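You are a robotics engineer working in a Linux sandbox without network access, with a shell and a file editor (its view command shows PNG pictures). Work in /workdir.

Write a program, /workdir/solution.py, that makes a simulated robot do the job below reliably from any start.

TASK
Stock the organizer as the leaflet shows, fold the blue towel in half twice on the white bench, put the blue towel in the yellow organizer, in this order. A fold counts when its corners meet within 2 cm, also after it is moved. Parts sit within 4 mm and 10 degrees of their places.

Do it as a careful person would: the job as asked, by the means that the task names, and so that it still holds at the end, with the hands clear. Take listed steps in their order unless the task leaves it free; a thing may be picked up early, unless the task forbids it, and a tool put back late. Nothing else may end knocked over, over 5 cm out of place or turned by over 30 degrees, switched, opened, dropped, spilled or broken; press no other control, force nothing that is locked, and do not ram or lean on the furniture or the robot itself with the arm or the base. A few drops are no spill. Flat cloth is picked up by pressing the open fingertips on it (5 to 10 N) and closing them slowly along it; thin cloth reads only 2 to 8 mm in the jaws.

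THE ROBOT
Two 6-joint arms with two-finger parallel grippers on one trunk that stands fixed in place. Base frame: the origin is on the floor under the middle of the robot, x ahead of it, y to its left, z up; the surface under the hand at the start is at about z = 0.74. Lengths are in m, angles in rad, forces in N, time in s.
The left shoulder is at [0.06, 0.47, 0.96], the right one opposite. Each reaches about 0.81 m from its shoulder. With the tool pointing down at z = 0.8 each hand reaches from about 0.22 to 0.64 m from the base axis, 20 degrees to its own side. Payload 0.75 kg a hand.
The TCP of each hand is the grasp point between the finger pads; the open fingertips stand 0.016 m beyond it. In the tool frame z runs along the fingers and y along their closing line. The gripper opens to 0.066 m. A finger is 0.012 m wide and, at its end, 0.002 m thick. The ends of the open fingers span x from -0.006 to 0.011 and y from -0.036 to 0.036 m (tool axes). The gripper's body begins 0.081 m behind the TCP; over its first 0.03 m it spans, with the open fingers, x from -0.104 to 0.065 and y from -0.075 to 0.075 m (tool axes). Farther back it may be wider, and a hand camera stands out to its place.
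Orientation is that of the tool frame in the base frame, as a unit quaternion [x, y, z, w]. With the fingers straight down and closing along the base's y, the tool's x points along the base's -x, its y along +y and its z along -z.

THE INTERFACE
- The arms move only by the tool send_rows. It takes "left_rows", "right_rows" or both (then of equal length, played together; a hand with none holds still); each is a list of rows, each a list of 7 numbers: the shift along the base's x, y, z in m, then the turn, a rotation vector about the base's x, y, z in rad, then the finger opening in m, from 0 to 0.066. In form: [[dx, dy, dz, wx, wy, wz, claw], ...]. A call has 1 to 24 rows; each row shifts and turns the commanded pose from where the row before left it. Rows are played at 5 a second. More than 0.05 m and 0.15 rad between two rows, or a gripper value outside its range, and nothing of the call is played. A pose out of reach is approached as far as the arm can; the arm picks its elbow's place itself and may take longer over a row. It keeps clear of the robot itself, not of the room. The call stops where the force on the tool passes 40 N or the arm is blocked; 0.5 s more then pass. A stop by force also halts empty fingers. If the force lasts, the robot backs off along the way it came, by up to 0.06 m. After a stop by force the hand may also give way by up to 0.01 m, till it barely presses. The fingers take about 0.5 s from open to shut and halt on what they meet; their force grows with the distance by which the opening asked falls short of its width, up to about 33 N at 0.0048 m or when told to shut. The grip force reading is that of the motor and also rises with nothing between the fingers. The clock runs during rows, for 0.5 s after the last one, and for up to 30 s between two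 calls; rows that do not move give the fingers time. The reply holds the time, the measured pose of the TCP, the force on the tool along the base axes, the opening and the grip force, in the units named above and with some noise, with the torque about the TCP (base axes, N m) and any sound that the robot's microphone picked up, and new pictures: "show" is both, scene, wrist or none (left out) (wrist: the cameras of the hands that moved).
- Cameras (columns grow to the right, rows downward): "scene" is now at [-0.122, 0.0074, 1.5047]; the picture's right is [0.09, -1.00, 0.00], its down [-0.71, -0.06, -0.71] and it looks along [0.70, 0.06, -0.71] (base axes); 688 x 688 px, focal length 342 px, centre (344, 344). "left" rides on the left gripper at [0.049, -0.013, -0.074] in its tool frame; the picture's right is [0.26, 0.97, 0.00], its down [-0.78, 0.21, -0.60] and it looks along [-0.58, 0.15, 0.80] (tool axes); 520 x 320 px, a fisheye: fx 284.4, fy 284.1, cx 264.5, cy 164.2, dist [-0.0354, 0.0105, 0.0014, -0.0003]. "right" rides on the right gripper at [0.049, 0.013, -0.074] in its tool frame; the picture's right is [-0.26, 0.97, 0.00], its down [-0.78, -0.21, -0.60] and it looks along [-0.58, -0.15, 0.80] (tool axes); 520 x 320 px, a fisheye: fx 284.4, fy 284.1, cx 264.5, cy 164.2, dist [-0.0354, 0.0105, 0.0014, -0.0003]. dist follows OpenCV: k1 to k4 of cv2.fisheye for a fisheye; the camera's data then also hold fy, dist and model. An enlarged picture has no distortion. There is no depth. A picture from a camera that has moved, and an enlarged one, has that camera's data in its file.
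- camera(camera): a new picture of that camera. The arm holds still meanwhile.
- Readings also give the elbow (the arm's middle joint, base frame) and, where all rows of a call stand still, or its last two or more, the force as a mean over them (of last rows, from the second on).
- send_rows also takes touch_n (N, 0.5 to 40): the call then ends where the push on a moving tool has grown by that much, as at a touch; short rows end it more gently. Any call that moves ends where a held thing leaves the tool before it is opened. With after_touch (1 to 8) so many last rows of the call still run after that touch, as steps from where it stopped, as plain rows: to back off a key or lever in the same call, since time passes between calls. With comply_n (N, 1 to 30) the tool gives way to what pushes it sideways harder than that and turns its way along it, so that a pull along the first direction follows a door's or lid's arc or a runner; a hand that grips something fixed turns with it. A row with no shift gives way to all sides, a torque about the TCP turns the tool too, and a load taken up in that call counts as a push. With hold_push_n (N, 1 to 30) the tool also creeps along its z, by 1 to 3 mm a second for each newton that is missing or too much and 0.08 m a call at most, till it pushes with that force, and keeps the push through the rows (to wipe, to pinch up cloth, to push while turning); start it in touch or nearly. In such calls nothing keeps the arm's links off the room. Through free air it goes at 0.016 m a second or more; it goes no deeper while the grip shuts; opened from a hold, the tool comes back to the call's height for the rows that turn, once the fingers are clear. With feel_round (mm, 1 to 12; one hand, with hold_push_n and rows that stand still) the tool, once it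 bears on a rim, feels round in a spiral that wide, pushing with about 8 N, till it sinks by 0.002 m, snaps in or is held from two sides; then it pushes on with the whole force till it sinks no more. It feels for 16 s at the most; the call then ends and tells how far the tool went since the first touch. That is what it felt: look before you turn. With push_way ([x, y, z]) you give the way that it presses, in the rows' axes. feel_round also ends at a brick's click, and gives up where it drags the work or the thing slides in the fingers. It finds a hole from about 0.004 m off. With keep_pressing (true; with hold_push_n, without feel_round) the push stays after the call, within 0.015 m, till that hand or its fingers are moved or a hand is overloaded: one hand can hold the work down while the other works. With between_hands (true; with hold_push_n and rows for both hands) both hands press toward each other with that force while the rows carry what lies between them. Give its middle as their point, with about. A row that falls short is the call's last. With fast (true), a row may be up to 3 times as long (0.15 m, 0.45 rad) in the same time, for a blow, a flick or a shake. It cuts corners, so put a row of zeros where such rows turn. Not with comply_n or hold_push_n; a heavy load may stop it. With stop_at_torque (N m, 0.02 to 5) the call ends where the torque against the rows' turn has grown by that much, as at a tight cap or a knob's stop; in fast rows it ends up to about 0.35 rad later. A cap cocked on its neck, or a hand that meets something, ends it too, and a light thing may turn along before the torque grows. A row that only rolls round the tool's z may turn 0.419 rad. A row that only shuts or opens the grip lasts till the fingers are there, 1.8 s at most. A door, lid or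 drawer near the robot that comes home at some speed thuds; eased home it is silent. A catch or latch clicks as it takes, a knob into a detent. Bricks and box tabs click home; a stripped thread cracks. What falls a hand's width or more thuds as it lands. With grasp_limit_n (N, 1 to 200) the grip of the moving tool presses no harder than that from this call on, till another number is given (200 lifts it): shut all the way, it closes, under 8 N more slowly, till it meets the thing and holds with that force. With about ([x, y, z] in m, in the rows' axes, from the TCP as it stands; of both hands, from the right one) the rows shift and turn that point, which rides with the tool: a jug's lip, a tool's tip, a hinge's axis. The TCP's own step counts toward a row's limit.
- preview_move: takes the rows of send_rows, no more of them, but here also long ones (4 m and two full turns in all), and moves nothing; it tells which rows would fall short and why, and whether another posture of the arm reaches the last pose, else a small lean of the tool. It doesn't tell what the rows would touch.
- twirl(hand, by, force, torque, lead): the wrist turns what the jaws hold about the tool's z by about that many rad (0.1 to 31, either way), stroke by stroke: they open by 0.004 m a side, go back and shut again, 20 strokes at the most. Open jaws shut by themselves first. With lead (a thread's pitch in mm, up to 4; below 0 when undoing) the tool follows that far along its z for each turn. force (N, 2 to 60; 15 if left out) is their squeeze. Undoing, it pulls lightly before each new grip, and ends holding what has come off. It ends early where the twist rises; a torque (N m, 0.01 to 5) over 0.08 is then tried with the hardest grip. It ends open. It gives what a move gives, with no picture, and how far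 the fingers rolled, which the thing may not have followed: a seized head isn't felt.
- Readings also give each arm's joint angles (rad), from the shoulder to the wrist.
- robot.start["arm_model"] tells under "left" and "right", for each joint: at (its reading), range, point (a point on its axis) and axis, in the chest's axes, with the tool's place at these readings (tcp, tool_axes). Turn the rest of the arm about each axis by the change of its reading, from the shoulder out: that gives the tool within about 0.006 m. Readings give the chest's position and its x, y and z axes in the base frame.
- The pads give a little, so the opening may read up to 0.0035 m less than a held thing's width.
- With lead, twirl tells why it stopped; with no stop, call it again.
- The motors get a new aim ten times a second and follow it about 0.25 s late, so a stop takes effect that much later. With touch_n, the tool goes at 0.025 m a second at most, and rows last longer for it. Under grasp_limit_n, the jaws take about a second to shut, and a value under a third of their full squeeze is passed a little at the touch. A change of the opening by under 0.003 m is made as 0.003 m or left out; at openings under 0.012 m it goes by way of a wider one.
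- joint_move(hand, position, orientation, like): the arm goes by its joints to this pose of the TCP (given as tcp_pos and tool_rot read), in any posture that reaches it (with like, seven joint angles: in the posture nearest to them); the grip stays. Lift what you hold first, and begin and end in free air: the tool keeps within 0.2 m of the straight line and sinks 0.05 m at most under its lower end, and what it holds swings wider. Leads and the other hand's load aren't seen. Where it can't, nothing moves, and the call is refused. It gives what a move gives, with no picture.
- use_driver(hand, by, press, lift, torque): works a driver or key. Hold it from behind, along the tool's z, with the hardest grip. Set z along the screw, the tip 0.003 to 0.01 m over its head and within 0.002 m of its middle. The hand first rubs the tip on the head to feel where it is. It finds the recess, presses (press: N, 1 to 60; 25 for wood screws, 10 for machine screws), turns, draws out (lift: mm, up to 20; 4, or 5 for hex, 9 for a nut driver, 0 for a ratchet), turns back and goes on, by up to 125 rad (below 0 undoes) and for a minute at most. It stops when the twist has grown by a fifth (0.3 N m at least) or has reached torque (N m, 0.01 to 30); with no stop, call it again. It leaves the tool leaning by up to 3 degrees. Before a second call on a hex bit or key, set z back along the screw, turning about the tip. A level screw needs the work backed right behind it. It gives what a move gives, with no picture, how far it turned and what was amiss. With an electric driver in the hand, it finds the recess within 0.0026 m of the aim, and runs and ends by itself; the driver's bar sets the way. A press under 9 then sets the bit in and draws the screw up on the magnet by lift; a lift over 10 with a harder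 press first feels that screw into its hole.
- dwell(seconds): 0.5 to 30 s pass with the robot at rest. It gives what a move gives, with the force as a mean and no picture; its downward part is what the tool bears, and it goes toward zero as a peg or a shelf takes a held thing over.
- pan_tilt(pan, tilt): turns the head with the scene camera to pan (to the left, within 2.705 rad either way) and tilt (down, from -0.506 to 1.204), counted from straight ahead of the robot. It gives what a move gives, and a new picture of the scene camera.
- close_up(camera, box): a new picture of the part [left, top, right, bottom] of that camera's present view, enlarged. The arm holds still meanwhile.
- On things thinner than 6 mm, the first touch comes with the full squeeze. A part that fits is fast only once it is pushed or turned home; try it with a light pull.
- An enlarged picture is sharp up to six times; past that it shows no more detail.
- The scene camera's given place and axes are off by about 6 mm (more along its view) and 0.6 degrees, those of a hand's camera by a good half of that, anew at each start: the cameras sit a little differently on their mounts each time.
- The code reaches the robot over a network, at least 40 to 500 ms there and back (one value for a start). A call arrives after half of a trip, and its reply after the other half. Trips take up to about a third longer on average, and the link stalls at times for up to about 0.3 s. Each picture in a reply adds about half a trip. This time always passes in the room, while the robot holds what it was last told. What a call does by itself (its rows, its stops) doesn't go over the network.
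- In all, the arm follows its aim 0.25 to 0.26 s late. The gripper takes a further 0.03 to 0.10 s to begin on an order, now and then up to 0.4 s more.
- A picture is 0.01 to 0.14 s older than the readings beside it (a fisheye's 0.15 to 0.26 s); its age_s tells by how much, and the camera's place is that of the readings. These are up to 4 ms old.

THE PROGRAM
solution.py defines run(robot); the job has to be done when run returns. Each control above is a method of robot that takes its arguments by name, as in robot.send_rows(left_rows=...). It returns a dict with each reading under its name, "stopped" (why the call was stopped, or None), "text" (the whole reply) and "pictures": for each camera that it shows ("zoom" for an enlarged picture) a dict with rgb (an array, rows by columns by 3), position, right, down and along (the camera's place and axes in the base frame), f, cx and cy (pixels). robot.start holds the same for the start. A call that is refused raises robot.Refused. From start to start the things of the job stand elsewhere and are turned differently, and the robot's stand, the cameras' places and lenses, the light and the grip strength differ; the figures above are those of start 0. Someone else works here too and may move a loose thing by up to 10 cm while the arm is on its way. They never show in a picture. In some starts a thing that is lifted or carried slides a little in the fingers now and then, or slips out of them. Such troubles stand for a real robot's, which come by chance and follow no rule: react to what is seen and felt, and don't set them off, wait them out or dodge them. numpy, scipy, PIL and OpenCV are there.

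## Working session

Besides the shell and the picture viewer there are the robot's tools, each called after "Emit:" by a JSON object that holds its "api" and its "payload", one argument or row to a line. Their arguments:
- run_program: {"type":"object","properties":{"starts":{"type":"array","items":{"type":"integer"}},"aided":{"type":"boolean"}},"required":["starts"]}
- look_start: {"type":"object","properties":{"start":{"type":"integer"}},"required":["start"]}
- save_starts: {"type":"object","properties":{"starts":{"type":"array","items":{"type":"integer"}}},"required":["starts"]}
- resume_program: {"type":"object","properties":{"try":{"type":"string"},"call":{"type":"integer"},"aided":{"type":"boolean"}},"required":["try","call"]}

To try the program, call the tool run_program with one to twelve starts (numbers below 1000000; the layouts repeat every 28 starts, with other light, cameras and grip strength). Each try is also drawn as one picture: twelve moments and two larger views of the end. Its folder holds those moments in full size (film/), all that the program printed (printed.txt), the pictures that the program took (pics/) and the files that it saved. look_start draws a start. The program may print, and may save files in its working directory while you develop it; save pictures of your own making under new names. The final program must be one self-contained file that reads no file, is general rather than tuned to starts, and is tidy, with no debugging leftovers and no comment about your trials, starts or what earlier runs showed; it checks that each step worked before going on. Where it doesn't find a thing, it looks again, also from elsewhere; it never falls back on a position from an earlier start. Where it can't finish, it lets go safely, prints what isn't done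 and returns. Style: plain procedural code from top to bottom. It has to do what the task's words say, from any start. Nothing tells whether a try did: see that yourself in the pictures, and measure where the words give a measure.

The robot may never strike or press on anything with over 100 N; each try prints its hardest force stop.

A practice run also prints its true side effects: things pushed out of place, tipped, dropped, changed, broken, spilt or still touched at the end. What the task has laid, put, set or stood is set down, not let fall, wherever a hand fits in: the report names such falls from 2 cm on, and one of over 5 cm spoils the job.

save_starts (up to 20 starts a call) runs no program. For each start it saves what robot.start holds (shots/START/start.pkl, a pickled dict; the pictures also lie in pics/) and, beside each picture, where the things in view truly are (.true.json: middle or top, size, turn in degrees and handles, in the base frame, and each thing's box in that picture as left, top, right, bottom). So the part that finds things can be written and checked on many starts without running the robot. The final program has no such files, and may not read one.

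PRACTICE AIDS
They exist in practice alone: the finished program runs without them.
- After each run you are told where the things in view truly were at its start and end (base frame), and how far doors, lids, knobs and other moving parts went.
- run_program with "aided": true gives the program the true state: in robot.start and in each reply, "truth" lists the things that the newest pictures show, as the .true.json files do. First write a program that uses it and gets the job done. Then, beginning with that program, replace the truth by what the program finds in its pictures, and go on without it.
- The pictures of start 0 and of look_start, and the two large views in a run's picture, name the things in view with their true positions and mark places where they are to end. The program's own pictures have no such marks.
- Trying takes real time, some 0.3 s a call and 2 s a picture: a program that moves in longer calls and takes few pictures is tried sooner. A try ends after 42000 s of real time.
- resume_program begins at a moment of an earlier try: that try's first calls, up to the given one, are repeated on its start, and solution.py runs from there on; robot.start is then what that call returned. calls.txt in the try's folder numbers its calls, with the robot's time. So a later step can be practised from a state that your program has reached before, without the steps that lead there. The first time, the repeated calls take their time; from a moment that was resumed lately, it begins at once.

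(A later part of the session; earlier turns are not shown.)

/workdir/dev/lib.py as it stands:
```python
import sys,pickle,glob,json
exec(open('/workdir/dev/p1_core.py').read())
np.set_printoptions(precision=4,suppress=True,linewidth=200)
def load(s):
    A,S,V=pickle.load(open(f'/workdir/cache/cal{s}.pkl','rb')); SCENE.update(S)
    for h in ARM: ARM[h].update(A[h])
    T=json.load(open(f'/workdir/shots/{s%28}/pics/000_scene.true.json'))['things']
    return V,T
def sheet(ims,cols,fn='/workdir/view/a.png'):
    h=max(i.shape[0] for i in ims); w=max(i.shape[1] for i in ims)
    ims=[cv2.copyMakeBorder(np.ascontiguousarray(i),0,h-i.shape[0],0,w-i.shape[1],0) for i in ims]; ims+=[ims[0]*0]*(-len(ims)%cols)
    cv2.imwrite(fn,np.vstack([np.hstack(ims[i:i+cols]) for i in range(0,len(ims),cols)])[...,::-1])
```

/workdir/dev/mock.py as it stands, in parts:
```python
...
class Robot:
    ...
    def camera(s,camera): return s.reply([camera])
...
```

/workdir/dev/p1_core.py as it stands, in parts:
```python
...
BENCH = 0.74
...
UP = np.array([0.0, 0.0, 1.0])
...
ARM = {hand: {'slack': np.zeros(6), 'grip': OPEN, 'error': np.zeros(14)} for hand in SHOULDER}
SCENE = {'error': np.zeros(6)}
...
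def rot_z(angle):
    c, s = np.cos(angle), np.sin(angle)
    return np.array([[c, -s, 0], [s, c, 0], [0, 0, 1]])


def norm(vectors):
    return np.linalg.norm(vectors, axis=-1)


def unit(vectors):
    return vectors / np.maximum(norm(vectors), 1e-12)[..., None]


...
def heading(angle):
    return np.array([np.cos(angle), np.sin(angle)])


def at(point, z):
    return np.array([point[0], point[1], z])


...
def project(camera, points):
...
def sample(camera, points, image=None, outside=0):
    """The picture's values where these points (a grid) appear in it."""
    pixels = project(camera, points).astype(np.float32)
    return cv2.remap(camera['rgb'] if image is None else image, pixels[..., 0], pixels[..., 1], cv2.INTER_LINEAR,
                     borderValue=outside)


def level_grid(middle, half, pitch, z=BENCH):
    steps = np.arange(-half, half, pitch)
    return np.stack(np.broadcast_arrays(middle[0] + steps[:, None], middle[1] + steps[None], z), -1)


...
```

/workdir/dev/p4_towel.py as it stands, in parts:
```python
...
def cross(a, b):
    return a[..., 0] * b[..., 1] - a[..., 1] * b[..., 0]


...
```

View /workdir/view/a.png

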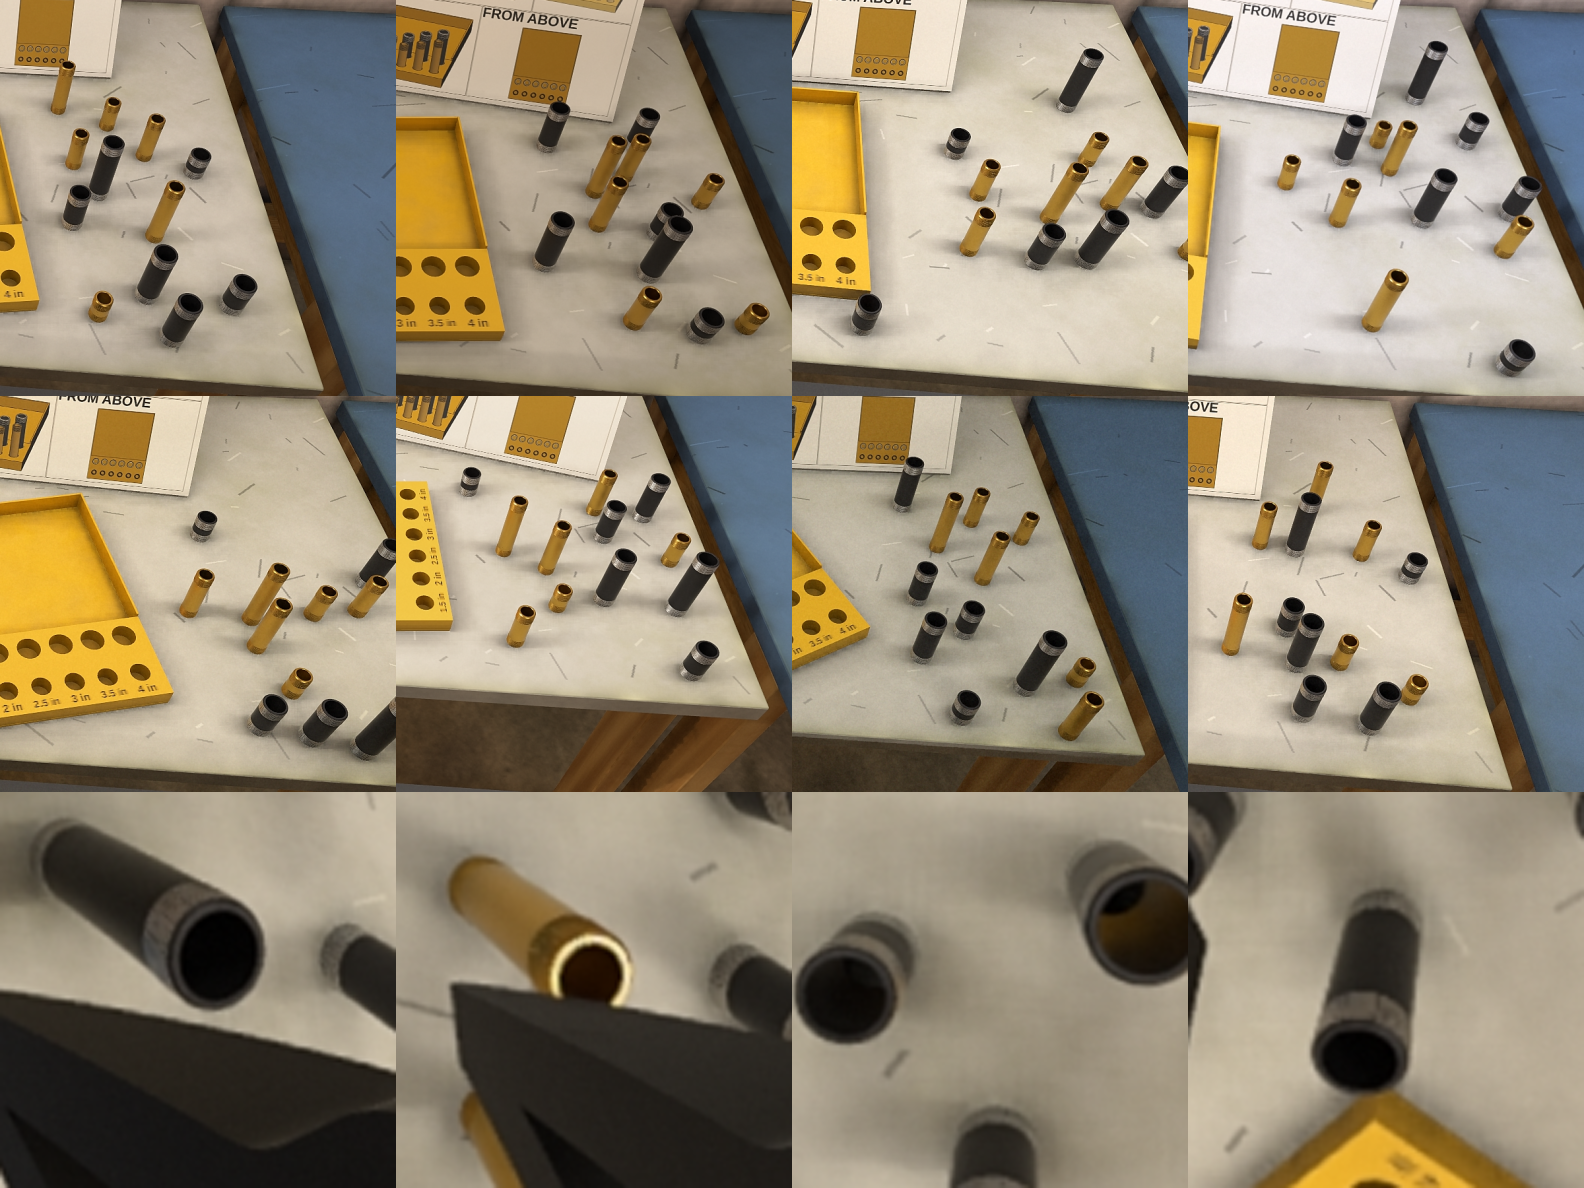

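```bash
cd /workdir
cat > dev/v3.py <<'E'
exec(open('/workdir/dev/lib.py').read())
def white(cams):
    c=np.vstack([k['rgb'][::4,::4].reshape(-1,3) for k in cams]).astype(float)+1
    c=c[np.ptp(c,axis=1)<0.3*c.max(1)]; g=c.mean(1); c=c[g>0.5*np.percentile(g,90)]
    return np.median(c,0)
for s in (0,1,2,3,4,6,7,8):
    V,T=load(s)
    for name,cams in (('scene',SCENE['bench'][1:]),('right',V['right'])):
        W=white(cams); out={}
        for cam in cams:
            im=cv2.GaussianBlur(cam['rgb'].astype(np.float32),(0,0),0.7)/W
            if name=='right': im[cv2.dilate(ARM['right']['fingers'].astype(np.uint8),np.ones((9,9)))>0]=0
            for t in T:
                if 'nipple' not in t['name']: continue
                c=np.array(t['centre']); L=t['size'][2]; R=t['size'][0]/2; v=unit(at(cam['pos']-c,0)); sd=np.cross(UP,v); k=t['name'][:5]
                P={k+'body':c+R*v,k+'bore':c+L/2*UP,k+'thr':c+R*v+(L/2-0.007)*UP,k+'lowthr':c+R*v-(L/2-0.007)*UP,'out':c+(R+.007)*sd,'foot':c-L/2*UP+(R+.006)*v}
                for n,p in P.items():
                    q=sample(cam,p[None,None],im)[0,0]
                    if q.max()>0: out.setdefault(n,[]).append((q.mean(),(q[0]-q[2])/(q[0]+q[2]+.1)))
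        print(s,name,W.round(),' | '.join('%s %.2f/%.2f'%(n,*np.median(out[n],0)) for n in sorted(out)))
    cam=SCENE['bench'][1]; W=white([cam]); o=[t for t in T if t['name']=='yellow organizer'][0]
    q=sample(cam,np.array(o['centre'])[None,None],cv2.GaussianBlur(cam['rgb'].astype(np.float32),(0,0),2)/W)[0,0]; print('   org',q,q.mean(),(q[0]-q[2])/(q[0]+q[2]+.1))
E
python3 dev/v3.py
```

```text
0 scene [188. 175. 157.] blackbody 0.21/0.02 | blackbore 0.03/-0.00 | blacklowthr 0.79/-0.01 | blackthr 0.30/0.02 | brassbody 0.56/0.48 | brassbore 0.20/0.48 | brasslowthr 0.82/0.03 | brassthr 0.51/0.48 | foot 0.98/-0.00 | out 0.91/-0.00
0 right [172. 160. 142.] blackbody 0.27/0.01 | blackbore 0.05/0.04 | blacklowthr 0.62/0.01 | blackthr 0.52/0.02 | brassbody 0.61/0.42 | brassbore 0.16/0.57 | brasslowthr 0.66/0.10 | brassthr 0.50/0.47 | foot 0.95/0.00 | out 0.97/0.00
   org [1.2072 0.9669 0.2319] 0.8020109696460266 0.6337315075016949
1 scene [171. 157. 137.] blackbody 0.21/0.02 | blackbore 0.15/0.02 | blacklowthr 0.59/0.02 | blackthr 0.54/0.01 | brassbody 0.55/0.43 | brassbore 0.73/0.10 | brasslowthr 0.45/0.49 | brassthr 0.45/0.53 | foot 0.67/0.02 | out 0.66/0.02
1 right [176. 163. 141.] blackbody 0.29/0.02 | blackbore 0.22/0.01 | blacklowthr 0.36/0.02 | blackthr 0.32/0.03 | brassbody 0.65/0.18 | brassbore 0.84/0.14 | brasslowthr 0.63/0.10 | brassthr 0.61/0.28 | foot 0.67/0.01 | out 0.97/-0.00
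   org [1.2113 0.9557 0.209 ] 0.7919858461783073 0.6593058380863237
2 scene [217. 206. 187.] blackbody 0.21/0.01 | blackbore 0.05/0.01 | blacklowthr 0.44/0.01 | blackthr 0.40/-0.01 | brassbody 0.54/0.46 | brassbore 0.13/0.38 | brasslowthr 0.45/0.51 | brassthr 0.50/0.48 | foot 0.67/0.00 | out 1.00/-0.01
2 right [215. 212. 195.] blackbody 0.25/0.02 | blackbore 0.07/0.01 | blacklowthr 0.43/0.02 | blackthr 0.46/0.02 | brassbody 0.57/0.39 | brassbore 0.24/0.39 | brasslowthr 0.49/0.37 | brassthr 0.45/0.43 | foot 0.76/0.00 | out 0.97/0.00
   org [1.1712 0.9653 0.2986] 0.8117284640807219 0.5558659872985727
3 scene [218. 211. 204.] blackbody 0.22/-0.01 | blackbore 0.05/-0.04 | blacklowthr 0.57/-0.01 | blackthr 0.49/0.00 | brassbody 0.58/0.45 | brassbore 0.17/0.53 | brasslowthr 0.80/-0.00 | brassthr 0.48/0.45 | foot 0.98/-0.01 | out 0.88/-0.01
3 right [206. 205. 197.] blackbody 0.24/-0.01 | blackbore 0.06/-0.05 | blacklowthr 0.75/-0.01 | blackthr 0.44/-0.00 | brassbody 0.58/0.38 | brassbore 0.15/0.46 | brasslowthr 0.62/0.16 | brassthr 0.52/0.43 | foot 0.94/-0.01 | out 0.94/-0.00
   org [1.1424 0.9639 0.3228] 0.8096873455190341 0.5236087140588205
4 scene [208. 194. 169.] blackbody 0.19/0.01 | blackbore 0.05/0.02 | blacklowthr 0.55/-0.01 | blackthr 0.57/0.00 | brassbody 0.52/0.48 | brassbore 0.07/0.46 | brasslowthr 0.40/0.52 | brassthr 0.43/0.50 | foot 0.72/0.00 | out 0.80/-0.00
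4 right [215. 195. 166.] blackbody 0.23/0.03 | blackbore 0.05/0.04 | blacklowthr 0.51/0.04 | blackthr 0.54/0.03 | brassbody 0.53/0.40 | brassbore 0.10/0.56 | brasslowthr 0.50/0.28 | brassthr 0.50/0.42 | foot 0.80/0.00 | out 0.90/-0.00
   org [1.1355 0.9302 0.2521] 0.7725740478945987 0.5938810841936226
6 scene [217. 205. 183.] blackbody 0.20/0.01 | blackbore 0.07/-0.00 | blacklowthr 0.48/0.01 | blackthr 0.48/0.01 | brassbody 0.53/0.46 | brassbore 0.07/0.52 | brasslowthr 0.36/0.45 | brassthr 0.37/0.48 | foot 0.88/-0.01 | out 0.92/0.00
6 right [224. 207. 182.] blackbody 0.26/0.01 | blackbore 0.07/0.06 | blacklowthr 0.63/0.00 | blackthr 0.49/0.01 | brassbody 0.53/0.39 | brassbore 0.14/0.57 | brasslowthr 0.61/0.06 | brassthr 0.47/0.43 | foot 0.95/-0.01 | out 1.01/-0.01
   org [1.0944 0.929  0.3414] 0.7882514705594964 0.4903255695237611
7 scene [181. 173. 153.] blackbody 0.20/0.00 | blackbore 0.05/-0.01 | blacklowthr 0.49/0.00 | blackthr 0.51/0.03 | brassbody 0.51/0.48 | brassbore 0.07/0.47 | brasslowthr 0.36/0.52 | brassthr 0.40/0.52 | foot 0.81/0.00 | out 0.92/-0.00
7 right [171. 160. 139.] blackbody 0.21/0.02 | blackbore 0.05/0.00 | blacklowthr 0.48/0.02 | blackthr 0.49/0.01 | brassbody 0.57/0.45 | brassbore 0.09/0.53 | brasslowthr 0.45/0.45 | brassthr 0.46/0.46 | foot 0.85/-0.00 | out 1.02/-0.00
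   org [1.1773 0.9399 0.2126] 0.7765705131474802 0.6475415745411767
8 scene [204. 192. 171.] blackbody 0.21/0.01 | blackbore 0.03/-0.01 | blacklowthr 0.54/0.00 | blackthr 0.46/0.01 | brassbody 0.59/0.45 | brassbore 0.06/0.45 | brasslowthr 0.43/0.30 | brassthr 0.48/0.48 | foot 0.98/-0.01 | out 0.92/-0.00
8 right [168. 144. 130.] blackbody 0.25/0.06 | blackbore 0.05/0.08 | blacklowthr 0.58/0.05 | blackthr 0.55/0.04 | brassbody 0.63/0.49 | brassbore 0.08/0.55 | brasslowthr 0.61/0.21 | brassthr 0.55/0.51 | foot 1.06/0.03 | out 1.09/0.03
   org [1.2114 0.9746 0.2336] 0.8065200326338119 0.632885996257286
```

```bash
cd /workdir; cat > dev/v4.py <<'E'
exec(open('/workdir/dev/lib.py').read())
ims=[]
for s in (0,1,2,3,4,6,7,8):
    V,T=load(s); g=level_grid((0.75,-0.02),0.39,0.001)
    a=sample(SCENE['bench'][1],g); b=sample(SCENE['bench'][2],g); a=np.where(a.max(2,keepdims=True)>0,a,b)
    ims.append(a[::-1,::-1][200:600])
sheet(ims,2)
E
python3 dev/v4.py
```

```text
(no output)
```

View /workdir/view/a.png

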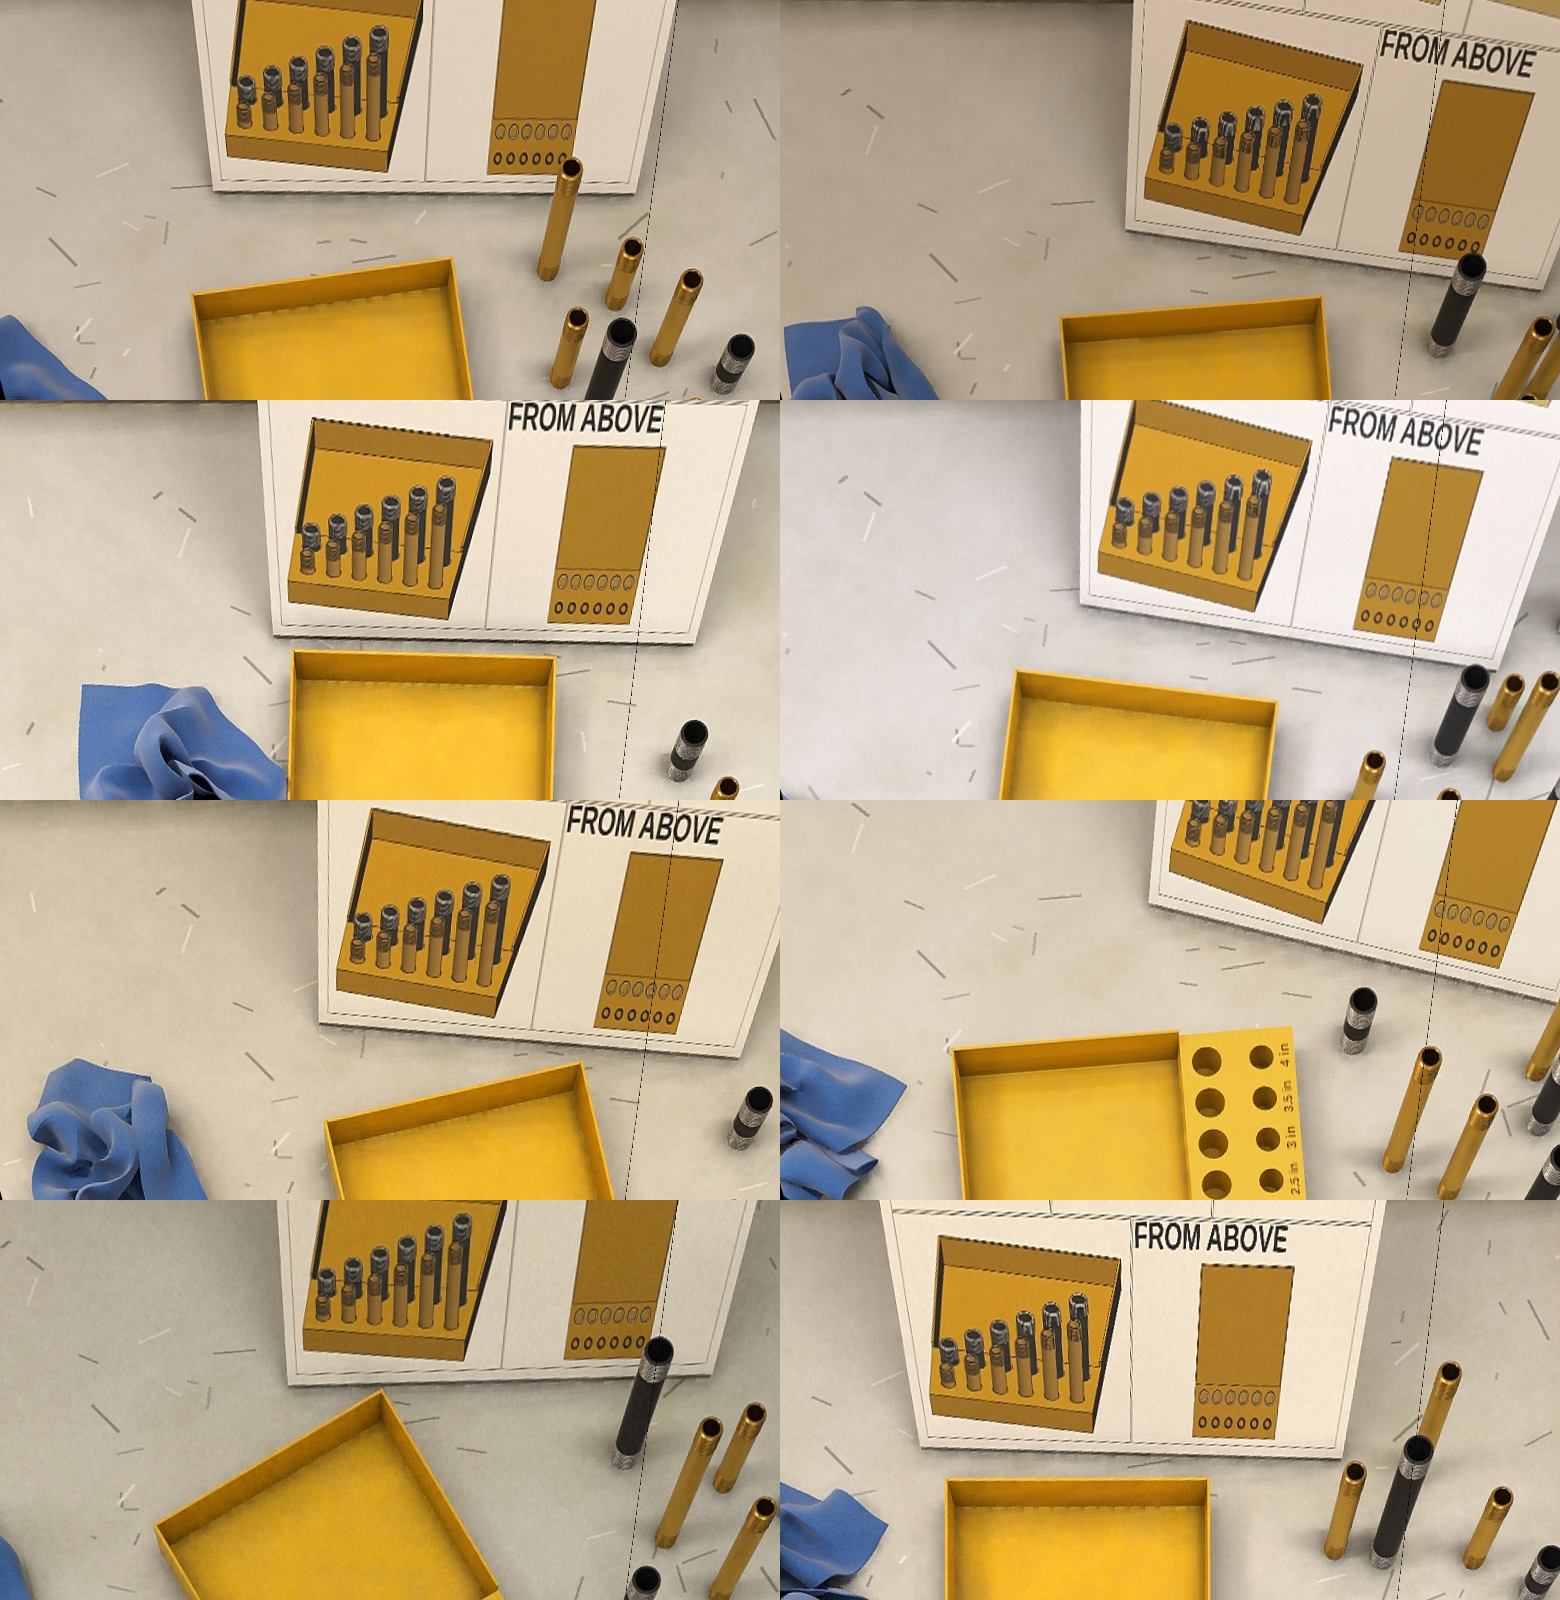

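```bash
cd /workdir; cat > dev/p2_see.py <<'E'


# ---------------------------------------------------------------- the things on the bench

FLOOR, BLOCK, WALL = 0.744, 0.764, 0.77      # heights of the organizer
HALF_ORGANIZER = np.array([0.165, 0.128])    # its x runs from the labels to the tray
KINDS = {'brass': {'radius': 0.0106, 'bore': 0.0077, 'row': -0.130, 'hole': 0.01185},
         'black': {'radius': 0.0132, 'bore': 0.0103, 'row': -0.077, 'hole': 0.0145}}

# As the leaflet has it: brass in the front row, then black in the back row, each from 1.5 in at the left to 4 in.
NIPPLES = [dict(KINDS[kind], kind=kind, name=f'{1.5 + size / 2:g} in {kind} nipple', length=0.0254 * (1.5 + size / 2),
                place=np.array([KINDS[kind]['row'], 0.1 - 0.04 * size]), state='lost', middle=None, axis=UP)
           for kind in KINDS for size in range(6)]
ORGANIZER, LEAFLET, WHITE = {}, {}, {}


def on_organizer(local, z, pose=None):
    """Points given in the organizer's axes, for one pose (x, y, yaw) of it or many."""
    x, y, yaw = np.moveaxis(np.asarray(ORGANIZER['pose'] if pose is None else pose), -1, 0).reshape(
        (3,) + np.shape(pose)[:-1] + (1,) * (np.ndim(local) - 1))
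    a, b = np.moveaxis(np.asarray(local), -1, 0)
    return np.stack(np.broadcast_arrays(x + a * np.cos(yaw) - b * np.sin(yaw), y + a * np.sin(yaw) + b * np.cos(yaw), z), -1)


def in_organizer(points):
    return (points[..., :2] - ORGANIZER['pose'][:2]) @ rot_z(ORGANIZER['pose'][2])[:2, :2]


def organizer_gap(points):
    outside = np.abs(in_organizer(points)) - HALF_ORGANIZER
    return norm(np.maximum(outside, 0)) + np.minimum(outside.max(-1), 0)


def ground(points):
    """The height of what a thing would rest on at these points."""
    return np.where(organizer_gap(points) > 0, BENCH, np.where(in_organizer(points)[..., 0] < -0.055, BLOCK, FLOOR))


def seat_of(nipple):
    return on_organizer(nipple['place'], FLOOR + nipple['length'] / 2)


# ---------------------------------------------------------------- reading pictures

def ramp(values, zero, one):
    return np.clip((values - zero) / (one - zero), 0, 1)


def white_of(cameras):
    colours = np.vstack([camera['rgb'][::4, ::4].reshape(-1, 3) for camera in cameras]) + 1.0
    colours = colours[np.ptp(colours, axis=1) < 0.3 * colours.max(1)]
    return np.median(colours[colours.mean(1) > 0.5 * np.percentile(colours.mean(1), 90)], 0).astype(np.float32)


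def read_view(camera, source, hidden=None):
    """Adds the picture's colours relative to the bench's, and how pale, yellow, dark and grey each pixel is."""
    colour = cv2.GaussianBlur(camera['rgb'].astype(np.float32), (0, 0), 0.8) / WHITE[source]
    light = colour.mean(2)
    yellow = ramp((colour[..., 0] - colour[..., 2]) / (colour[..., 0] + colour[..., 2] + 0.1), 0.14, 0.3)
    dark = ramp(light, 0.38 - 0.03 * yellow, 0.28 - 0.06 * yellow)
    pale = ramp(light, 0.55, 0.68) * (1 - yellow)
    classes = np.dstack([pale, yellow * (1 - dark), dark, np.maximum(1 - pale - dark - yellow * (1 - dark), 0)])
    seen = np.ones_like(light) if hidden is None else 1 - hidden.astype(np.float32)
    return dict(camera, colour=np.dstack([colour, seen]), classes=classes * seen[..., None])


def climb(score, start, steps, rounds=4):
    """Goes uphill on a function that scores many parameter rows at once, with ever shorter steps."""
    moves = np.array(np.meshgrid(*[[0, -1, 1]] * len(start))).reshape(len(start), -1).T
    best, steps = np.array(start, float), np.array(steps, float)
    for _ in range(rounds):
        for _ in range(8):
            scores = score(best + moves * steps)
            best = best + moves[np.argmax(scores)] * steps
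            if np.argmax(scores) == 0:
                break
        steps = steps / 2
    return best, scores.max()


def edge_strength(view, points, outward):
    """The change in colour across contours, and whether both of their sides are in sight."""
    inside, outside = (sample(view, points + way * outward, view['colour']) for way in (-1, 1))
    return (outside - inside)[..., :3], np.minimum(inside[..., 3], outside[..., 3]) > 0.99


# ---------------------------------------------------------------- finding the organizer and the leaflet

def organizer_pattern(local):
    holes = np.min([norm(local - nipple['place']) - nipple['hole'] for nipple in NIPPLES], axis=0)
    outside = (np.abs(local) - HALF_ORGANIZER).max(-1)
    return np.select([holes < 0, outside < 0, outside < 0.024], [-3.0, 1.0, -1.5], 0.0).astype(np.float32)


def organizer_likeness(view, points):
    classes, colour = sample(view, points, view['classes']), sample(view, points, view['colour'])
    return classes[..., 1] * (2 * ramp(colour[..., 0], 0.75, 0.95) - 1) - classes[..., 0]


def fit_holes(view, pose, step):
    """Lays the holes' rims on their edges in a picture. Returns the organizer's pose and the rims' contrast."""
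    ways = heading(np.linspace(0, 2 * np.pi, 24, endpoint=False)).T
    rims = np.vstack([nipple['place'] + nipple['hole'] * ways for nipple in NIPPLES])
    outward = on_organizer(0.0008 * np.tile(ways, (len(NIPPLES), 1)), 0, (0, 0, pose[2]))
    clear = ~behind_nipples(view['pos'], on_organizer(rims, BLOCK, pose))

    def poses(rows):
        yaw = pose[2] + rows[:, 2]
        return np.column_stack([pose[:2] + rows[:, :2] + 0.1 * (heading(yaw).T - heading(pose[2])), yaw])

    def score(rows):
        change, seen = edge_strength(view, on_organizer(rims, BLOCK, poses(rows)), outward)
        return (np.clip(change[..., 0], -0.3, 0.3) * seen * clear).sum(1) / max((seen[0] & clear).sum(), 40)

    best, contrast = climb(score, np.zeros(3), [step, step, 8 * step], 5)
    return poses(best[None])[0], contrast


def find_organizer(view):
    grid = level_grid((0.5, 0.0), 0.46, 0.004, BLOCK)
    likeness, best = organizer_likeness(view, grid), (0, None)
    patch = level_grid((0.002, 0.002), 0.236, 0.004)[..., :2]
    for yaw in np.radians(np.arange(-180, 180, 3)):
        pattern = organizer_pattern(patch @ rot_z(yaw)[:2, :2])
        _, score, _, (column, row) = cv2.minMaxLoc(cv2.matchTemplate(likeness, pattern, cv2.TM_CCORR))
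        if score / np.abs(pattern).sum() > best[0]:
            best = score / np.abs(pattern).sum(), np.r_[grid[row, column, :2] - patch[0, 0], yaw]
    if best[0] < 0.4:
        return False
    pose, contrast = max((fit_holes(view, best[1] + [x, y, 0], 0.0015) for x in (-0.003, 0.003) for y in (-0.003, 0.003)),
                         key=lambda fit: fit[1])
    if contrast > 0.06:
        ORGANIZER['pose'] = pose
    return contrast > 0.06


def find_leaflet(views):
    """Finds the shadow under the leaflet's lower edge."""
    best = (0,)
    for yaw in np.radians(np.arange(-24, 24.1, 0.5)):
        grid = (level_grid((0, 0), 0.45, 0.002)[110:-110] - BENCH * UP) @ rot_z(yaw).T + [0.72, -0.08, BENCH]
        light = np.max([sample(view, grid, view['colour'])[..., 2] for view in views], axis=0)
        step = np.clip(light[2:] - light[:-2], -0.15, 0.15) * (light[2:] > 0.6) * (light[:-2] > 0.3)
        _, score, _, (column, row) = cv2.minMaxLoc(cv2.blur(step, (210, 1), borderType=cv2.BORDER_CONSTANT))
        best = max(best, (score, *grid[row, column, :2], yaw))
    if best[0] > 0.05:
        LEAFLET['pose'] = np.array(best[1:])
    return best[0] > 0.05


# ---------------------------------------------------------------- finding nipples

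def behind_nipples(eye, points, but=None):
    """Whether the known nipples hide these points from an eye."""
    hidden = np.zeros(points.shape[:-1], bool)
    sight = points - eye
    for nipple in NIPPLES:
        if nipple is not but and nipple['state'] != 'lost':
            for along in np.arange(-nipple['length'] / 2 + 0.004, nipple['length'] / 2, 0.006):
                ball = nipple['middle'] + along * nipple['axis'] - eye
                share = np.clip(sight @ ball / norm(sight) ** 2, 0, 1)
                hidden |= norm(ball - share[..., None] * sight) < nipple['radius'] + 0.002
    return hidden


def nipple_axes(eye, middles, axes):
    """Each nipple's axis toward the end that faces the eye, the way across it to the eye, and the way to its side."""
    toward = unit(eye - middles)
    facing = (toward * axes).sum(-1, keepdims=True)
    axes = axes * np.where(facing < 0, -1, 1)
    front = unit(toward - np.abs(facing) * axes)
    return np.stack([axes, front, np.cross(axes, front)], -2), np.abs(facing)


def ring(along, radius, degrees):
    return [(along, radius * np.cos(angle), radius * np.sin(angle)) for angle in np.radians(degrees)]


def nipple_pattern(nipple):
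    """Points on and round a nipple, how each counts when pale, yellow, dark or grey, and if it is on the end face."""
    half, radius, brass = nipple['length'] / 2, nipple['radius'], nipple['kind'] == 'brass'
    body = (-1, 1, -0.6, -0.6) if brass else (-1, -1, 1, -0.2)
    thread = body if brass else (-0.4, -1, -0.4, 1)
    round_it = (0.7, -0.5, 0, 0.5) if brass else (0.7, 0, -0.5, 0.2)
    parts = [(ring(half, 0.7 * nipple['bore'], range(0, 360, 45)) + ring(half, 0, [0, 0]), (-1, -0.6, 1, -0.6), 1),
             (ring(half, (radius + nipple['bore']) / 2, range(0, 360, 45)), (0, 1, -0.5, 0) if brass else (-1, -1, 1, 0.3), 1),
             (ring(half, radius + 0.002, range(90, 271, 30)), round_it, 1),
             (ring(-half - 0.001, radius + 0.002, range(-60, 61, 20)), round_it, 0)]
    for along in (0.003 - half, 0.011 - half, half - 0.011, half - 0.004):
        parts.append((ring(along, radius, (-45, 0, 45)), thread, 0))
    for along in np.linspace(0.017 - half, half - 0.017, 4):
        parts.append((ring(along, radius, (-50, 0, 50)), body, 0))
    for along in np.linspace(0.003 - half, half - 0.003, 6):
        parts.append((ring(along, radius + 0.002, (-90, 90)), round_it, 0))
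    return [np.array([part[k] if k else point for part in parts for point in part[0]]) for k in range(3)]


def nipple_scores(views, nipple, middles, axes):
    """How well the nipple fits the pictures in each of these poses, from -1 to about 0.8."""
    local, worth, on_end = nipple_pattern(nipple)
    total, weight = 0, 0
    for view in views:
        frames, facing = nipple_axes(view['pos'], middles, axes)
        classes = sample(view, middles[:, None] + local @ frames, view['classes'])
        shown = np.where(on_end, ramp(facing, 0.1, 0.5), ramp(facing, 1, 0.85))
        total = total + (shown * (classes * worth).sum(2)).sum(1)
        weight = weight + (shown * classes.sum(2)).sum(1)
    return total / np.maximum(weight, 55)


def resting(nipple, rows):
    """The middles and axes for rows of x, y (standing) or x, y, heading (lying)."""
    lying = rows.shape[1] == 3
    middles = np.column_stack([rows[:, :2], ground(rows) + (nipple['radius'] if lying else nipple['length'] / 2)])
    return middles, np.column_stack([heading(rows[:, 2]).T, 0 * rows[:, 2]]) if lying else UP + 0 * middles


def fit_resting(views, nipple, row, step=0.002):
    return climb(lambda rows: nipple_scores(views, nipple, *resting(nipple, rows)), row, [step, step, 0.08][:len(row)], 3)


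def likely_places(views, nipple, lying):
    """The best few places of a nipple, as pairs of a row and its score."""
    rows = level_grid((0.55, -0.2), 0.5, 0.004)[35:-35, :, :2].reshape(-1, 2)
    rows = rows[(organizer_gap(rows) > 0) | (ground(rows) < BLOCK) | lying]
    middles = np.column_stack([rows, ground(rows) + (nipple['radius'] if lying else nipple['length'] - 0.002)])
    classes = sum(sample(view, middles.reshape(-1, 1, 3)[first:first + 30000], view['classes'])[:, 0]
                  for view in views for first in [0]) if False else None
    return rows
E
echo
```

```text
(no output)
```

```bash
cd /workdir; python3 - <<'E'
s=open('dev/p2_see.py').read()
s=s[:s.index('def likely_places')]
a=s.index('def behind_nipples'); b=s.index('def nipple_axes')
s=s[:a]+'''def without(view, nipples):
    """The view with these nipples blanked out."""
    seen = np.ones(view['rgb'].shape[:2], np.uint8)
    for nipple in nipples:
        if nipple['state'] != 'lost':
            ends = [ring(way * nipple['length'] / 2, nipple['radius'] + 0.0012, range(0, 360, 20)) for way in (-1, 0, 1)]
            frame = nipple_axes(view['pos'], nipple['middle'], nipple['axis'])[0]
            pixels = np.clip(project(view, nipple['middle'] + np.vstack(ends) @ frame), -2000, 3000)
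            cv2.fillConvexPoly(seen, cv2.convexHull(pixels.round().astype(np.int32)), 0)
    return dict(view, colour=view['colour'] * seen[..., None], classes=view['classes'] * seen[..., None])


'''+s[b:]
s=s.replace("    clear = ~behind_nipples(view['pos'], on_organizer(rims, BLOCK, pose))\n","")
s=s.replace("* seen * clear).sum(1) / max((seen[0] & clear).sum(), 40)","* seen).sum(1) / max(seen[0].sum(), 40)")
s+='''def best_place(views, nipple, lying):
    """Where on the bench or in the tray the nipple fits the pictures best: a row for resting, and its score."""
    grid = level_grid((0.55, -0.15), 0.54, 0.004)[45:-45]
    grid[..., 2] = ground(grid)
    body = np.array((-1, 1, -0.3, -0.3) if nipple['kind'] == 'brass' else (-1, -1, 0.7, 0.7), np.float32)
    bore = np.array((-1, -0.3, 1, -0.3), np.float32)
    probes = [(nipple['radius'], body)] if lying else [(nipple['length'], bore), (0.6 * nipple['length'], body), (0.01, body)]
    votes = sum(sample(view, grid + height * UP, view['classes']) @ worth for view in views for height, worth in probes)
    votes = (votes - cv2.blur(votes, (11, 11))).ravel()
    rows = grid.reshape(-1, 3)[np.argpartition(-votes, 300)[:300], :2]
    if lying:
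        rows = np.array([(*row, angle) for row in rows for angle in np.arange(0, np.pi, 0.2)])
    best = np.argsort(-nipple_scores(views, nipple, *resting(nipple, rows)))[:3]
    return max((fit_resting(views, nipple, row) for row in rows[best]), key=lambda fit: fit[1])


def find_nipples(views, lying=False):
    """Looks for the lost nipples, taking the best fit first and blanking it out for the others."""
    views, fits = [without(view, NIPPLES) for view in views], {}
    while True:
        lost = [nipple for nipple in NIPPLES if nipple['state'] == 'lost']
        for nipple in lost:
            row, score = fits.get(nipple['name'], (None, 1))
            if row is None or nipple_scores(views, nipple, *resting(nipple, row[None]))[0] < max(score - 0.02, 0.45):
                fits[nipple['name']] = best_place(views, nipple, lying)
        nipple = max(lost, key=lambda nipple: fits[nipple['name']][1], default=None)
        if nipple is None or fits[nipple['name']][1] < 0.4:
            return
        middles, axes = resting(nipple, fits[nipple['name']][0][None])
        nipple.update(state='loose', middle=middles[0], axis=axes[0], score=fits[nipple['name']][1])
        views = [without(view, [nipple]) for view in views]
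'''
open('dev/p2_see.py','w').write(s)
E
sed -i "s#^exec(open('/workdir/dev/p1_core.py').read())#exec(open('/workdir/dev/p1_core.py').read()); exec(open('/workdir/dev/p2_see.py').read())#" dev/lib.py
cat > dev/v5.py <<'E'
exec(open('/workdir/dev/lib.py').read())
import time
for s in (0,1,2,3,4,6,7,8):
    V,T=load(s); WHITE['scene']=white_of(SCENE['bench']); WHITE['right']=white_of(V['right'])
    for n in NIPPLES: n['state']='lost'
    t0=time.time(); views=[read_view(c,'scene') for c in SCENE['bench'][1:]]
    ok=find_organizer(views[0]); t1=time.time(); ok2=find_leaflet(views); t2=time.time()
    o=[t for t in T if t['name']=='yellow organizer'][0]
    print(s,ok,ORGANIZER['pose'],'err',(ORGANIZER['pose'][:2]-o['centre'][:2])*1e3,np.degrees(ORGANIZER['pose'][2])-o['yaw']-90,fit_holes(views[0],ORGANIZER['pose'],0.001)[1],ok2,LEAFLET.get('pose'))
    find_nipples(views); t3=time.time(); TN=[t for t in T if 'nipple' in t['name']]
    print('   t %.1f %.1f %.1f'%(t1-t0,t2-t1,t3-t2),' '.join('%.2f(%d,%d)'%(n['score'],*((n['middle']-t['centre'])[:2]*1e3).round()) if n['state']!='lost' else 'LOST' for n,t in zip(NIPPLES,TN)))
E
python3 dev/v5.py
```

```text
0 True [0.468  0.0217 0.1391] err [ 6.0156 -4.2803] -1.031324031235485 0.2999999788072374 True [ 0.7442 -0.0522 -0.0087]
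   t 1.2 1.5 1.0 0.83(7,-1) 0.84(6,-4) 0.84(7,-3) 0.83(6,-4) 0.78(7,-4) 0.84(5,-2) 0.85(5,-3) 0.85(5,0) 0.77(7,-2) 0.81(5,-1) 0.80(5,-1) 0.72(5,-2)
1 True [ 0.4375 -0.0531  0.0807] err [-8.5278 -3.1396] -0.3750987083139705 0.2999999788072374 True [ 0.9115 -0.2603 -0.1484]
   t 1.1 1.8 1.7 0.82(-11,0) 0.84(-11,-1) 0.84(-9,0) 0.82(-11,-2) 0.75(-9,-3) 0.78(-10,-2) 0.86(-11,1) 0.59(154,-14) 0.50(-170,10) 0.77(-10,-3) 0.81(-9,-1) 0.77(-10,0)
2 True [ 0.4875 -0.0485 -0.0285] err [-8.5406 -0.4746] 0.3670702838771547 0.2999903890821669 True [ 0.6991 -0.1155 -0.0262]
   t 1.0 1.9 1.3 0.83(-6,2) 0.76(-6,2) 0.83(-6,2) 0.82(-7,2) 0.75(-6,2) 0.72(-5,2) 0.82(-6,2) 0.67(-6,1) 0.83(-6,2) 0.82(-6,3) 0.81(-6,2) 0.85(-7,3)
3 True [ 0.4585  0.0231 -0.1227] err [ 4.5457 -2.9133] -0.031324031235484995 0.2999999788072374 True [ 0.7024 -0.14   -0.1571]
   t 1.3 2.1 1.3 0.83(5,-4) 0.83(7,-4) 0.83(4,-3) 0.84(7,-3) 0.83(6,-3) 0.83(6,-2) 0.82(5,-1) 0.64(-89,256) 0.59(115,29) 0.76(5,-3) 0.81(5,-2) 0.81(4,-3)
4 True [ 0.4555 -0.1177  0.2274] err [-5.5151 -1.7428] 0.031324031235484995 0.299999993944925 True [ 0.6976 -0.1605 -0.0785]
   t 1.2 2.2 1.9 0.83(-4,1) 0.84(-5,0) 0.80(-5,-1) 0.85(-4,-1) 0.80(-5,-1) 0.80(-4,0) 0.85(-5,-1) 0.53(215,-192) 0.61(-1,60) 0.67(-248,149) 0.53(-113,478) 0.71(-4,2)
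6 True [0.5469 0.0134 1.6524] err [1.8942 2.4292] 0.6759015507576578 0.2977346314324273 True [ 0.7847 -0.2045 -0.2356]
   t 1.3 1.9 1.2 0.86(3,4) 0.85(4,5) 0.84(3,4) 0.84(3,5) 0.84(3,5) 0.85(3,5) 0.77(2,6) 0.81(3,4) 0.79(3,5) 0.81(4,5) 0.82(3,4) 0.46(83,222)
7 True [0.507  0.0128 0.5386] err [-7.0097 -0.2066] -0.14056330730376487 0.2999999788072374 True [ 0.7574 -0.133   0.0262]
   t 1.7 2.3 1.3 0.79(-3,0) 0.84(-2,-1) 0.84(-3,0) 0.77(-3,0) 0.85(-2,0) 0.85(-3,0) 0.84(-4,0) 0.84(-3,1) 0.80(-4,1) 0.81(-3,1) 0.72(-3,1) 0.87(-3,0)
8 True [0.4641 0.0698 0.006 ] err [1.1232 0.85  ] 0.34377467707849974 0.2999999788072374 True [ 0.6854  0.0193 -0.0349]
   t 1.2 2.1 1.4 0.81(4,2) 0.82(4,1) 0.84(4,1) 0.84(4,1) 0.52(-82,85) 0.83(5,0) 0.82(4,3) 0.75(3,1) 0.72(5,2) 0.80(4,2) 0.73(4,2) 0.74(3,2)
```

```bash
cd /workdir; python3 - <<'E'
s=open('dev/p2_see.py').read()
s=s.replace("< max(score - 0.02, 0.45):","< max(score - 0.02, 0.7):")
s=s.replace("np.clip(change[..., 0], -0.3, 0.3)","np.clip(change[..., 0], -0.2, 0.7)")
s=s.replace("""        _, score, _, (column, row) = cv2.minMaxLoc(cv2.blur(step, (210, 1), borderType=cv2.BORDER_CONSTANT))
""","""        along = cv2.blur(step, (210, 1), borderType=cv2.BORDER_CONSTANT)
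        _, score, _, (column, row) = cv2.minMaxLoc(along - 0.25 * np.maximum(grid[1:-1, :, 0] - 0.7, 0))
""")
s=s.replace("(organizer_gap(rows)","(organizer_gap(rows)").replace("if contrast > 0.06","if contrast > 0.15").replace("return contrast > 0.06","return contrast > 0.15")
open('dev/p2_see.py','w').write(s)
E
cat >> dev/v5.py <<'E'
    im=views[1]['rgb'].copy()
    for n in NIPPLES:
        if n['state']!='lost':
            for w in (-1,1):
                P=project(views[1],n['middle']+np.array(ring(w*n['length']/2,n['radius'],range(0,360,20)))@nipple_axes(views[1]['pos'],n['middle'],n['axis'])[0]); cv2.polylines(im,[(P*16).astype(np.int32)],True,(255,0,0) if n['score']<0.7 else (0,255,0),1,cv2.LINE_AA,4)
    p=LEAFLET['pose']; P=project(views[1],on_organizer(np.array([[0,-.21],[0,.21]]),BENCH,p)); cv2.polylines(im,[P.astype(np.int32)],False,(0,0,255))
    if s in (1,3,4,6): ims=globals().get('ims',[])+[im]
sheet(ims,2)
E
python3 dev/v5.py
```

```text
0 True [0.468  0.0222 0.1413] err [ 5.9841 -3.7762] -0.9024085273310476 0.48209190368652344 True [ 0.7442 -0.0522 -0.0087]
   t 1.8 2.3 1.9 0.83(7,-1) 0.84(6,-4) 0.84(7,-3) 0.83(6,-4) 0.78(7,-4) 0.84(5,-2) 0.85(5,-3) 0.85(5,0) 0.77(7,-2) 0.81(5,-1) 0.80(5,-1) 0.72(5,-2)
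1 True [ 0.4377 -0.0533  0.08  ] err [-8.3343 -3.3081] -0.418070542948783 0.4721913867526584 True [ 0.678  -0.1849 -0.1484]
   t 1.2 2.6 3.8 0.82(-11,0) 0.84(-11,-1) 0.84(-9,0) 0.82(-11,-2) 0.75(-9,-3) 0.78(-10,-2) 0.86(-11,1) 0.76(154,-13) 0.50(-170,10) 0.77(-10,-3) 0.81(-9,-1) 0.77(-10,0)
2 True [ 0.4874 -0.0482 -0.0262] err [-8.6282 -0.1559] 0.4959857877815921 0.4317811330159505 True [ 0.6974 -0.1156 -0.0175]
   t 1.4 2.6 4.0 0.83(-6,2) 0.76(-6,2) 0.83(-6,2) 0.82(-7,2) 0.75(-6,2) 0.72(-5,2) 0.82(-6,2) 0.67(-6,1) 0.83(-6,2) 0.82(-6,3) 0.81(-6,2) 0.85(-7,3)
3 True [ 0.4585  0.0232 -0.1205] err [ 4.4793 -2.7838] 0.0975914726689524 0.3998447259267171 True [ 0.7009 -0.1398 -0.1484]
   t 1.2 2.4 2.3 0.83(5,-4) 0.83(7,-4) 0.83(4,-3) 0.84(7,-3) 0.83(6,-3) 0.83(6,-2) 0.82(5,-1) 0.81(4,-3) 0.72(6,-4) 0.76(5,-3) 0.81(5,-2) 0.81(4,-3)
4 True [ 0.4553 -0.1178  0.2289] err [-5.7365 -1.7842] 0.11726770050510993 0.4443940662202381 True [ 0.6976 -0.1605 -0.0785]
   t 1.4 2.3 4.3 0.83(-4,1) 0.84(-5,0) 0.80(-5,-1) 0.85(-4,-1) 0.80(-5,-1) 0.80(-4,0) 0.85(-5,-1) 0.81(-5,0) 0.78(-5,1) 0.74(-5,-1) 0.53(-113,478) 0.71(-4,2)
6 True [0.5469 0.0133 1.6524] err [1.8942 2.3355] 0.6759015507576578 0.35428359773423934 True [ 0.7841 -0.2032 -0.2443]
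   t 1.2 2.5 2.2 0.86(3,4) 0.85(4,5) 0.84(3,4) 0.84(3,5) 0.84(3,5) 0.85(3,5) 0.77(2,6) 0.81(3,4) 0.79(3,5) 0.81(4,5) 0.82(3,4) 0.52(88,220)
7 True [0.5072 0.0125 0.5356] err [-6.7625 -0.4644] -0.31245064584301474 0.44359273380703396 True [ 0.7572 -0.127   0.0262]
   t 1.5 2.5 2.7 0.79(-3,0) 0.84(-2,-1) 0.84(-3,0) 0.77(-3,0) 0.85(-2,0) 0.85(-3,0) 0.84(-4,0) 0.84(-3,1) 0.80(-4,1) 0.81(-3,1) 0.72(-3,1) 0.87(-3,0)
8 True [0.4641 0.0693 0.003 ] err [1.1246 0.2687] 0.17188733853924987 0.4737826453314887 True [ 0.6854  0.0193 -0.0349]
   t 1.6 2.3 2.3 0.81(4,2) 0.82(4,1) 0.84(4,1) 0.84(4,1) 0.73(2,2) 0.83(5,0) 0.82(4,3) 0.75(3,1) 0.72(5,2) 0.80(4,2) 0.73(4,2) 0.74(3,2)
```

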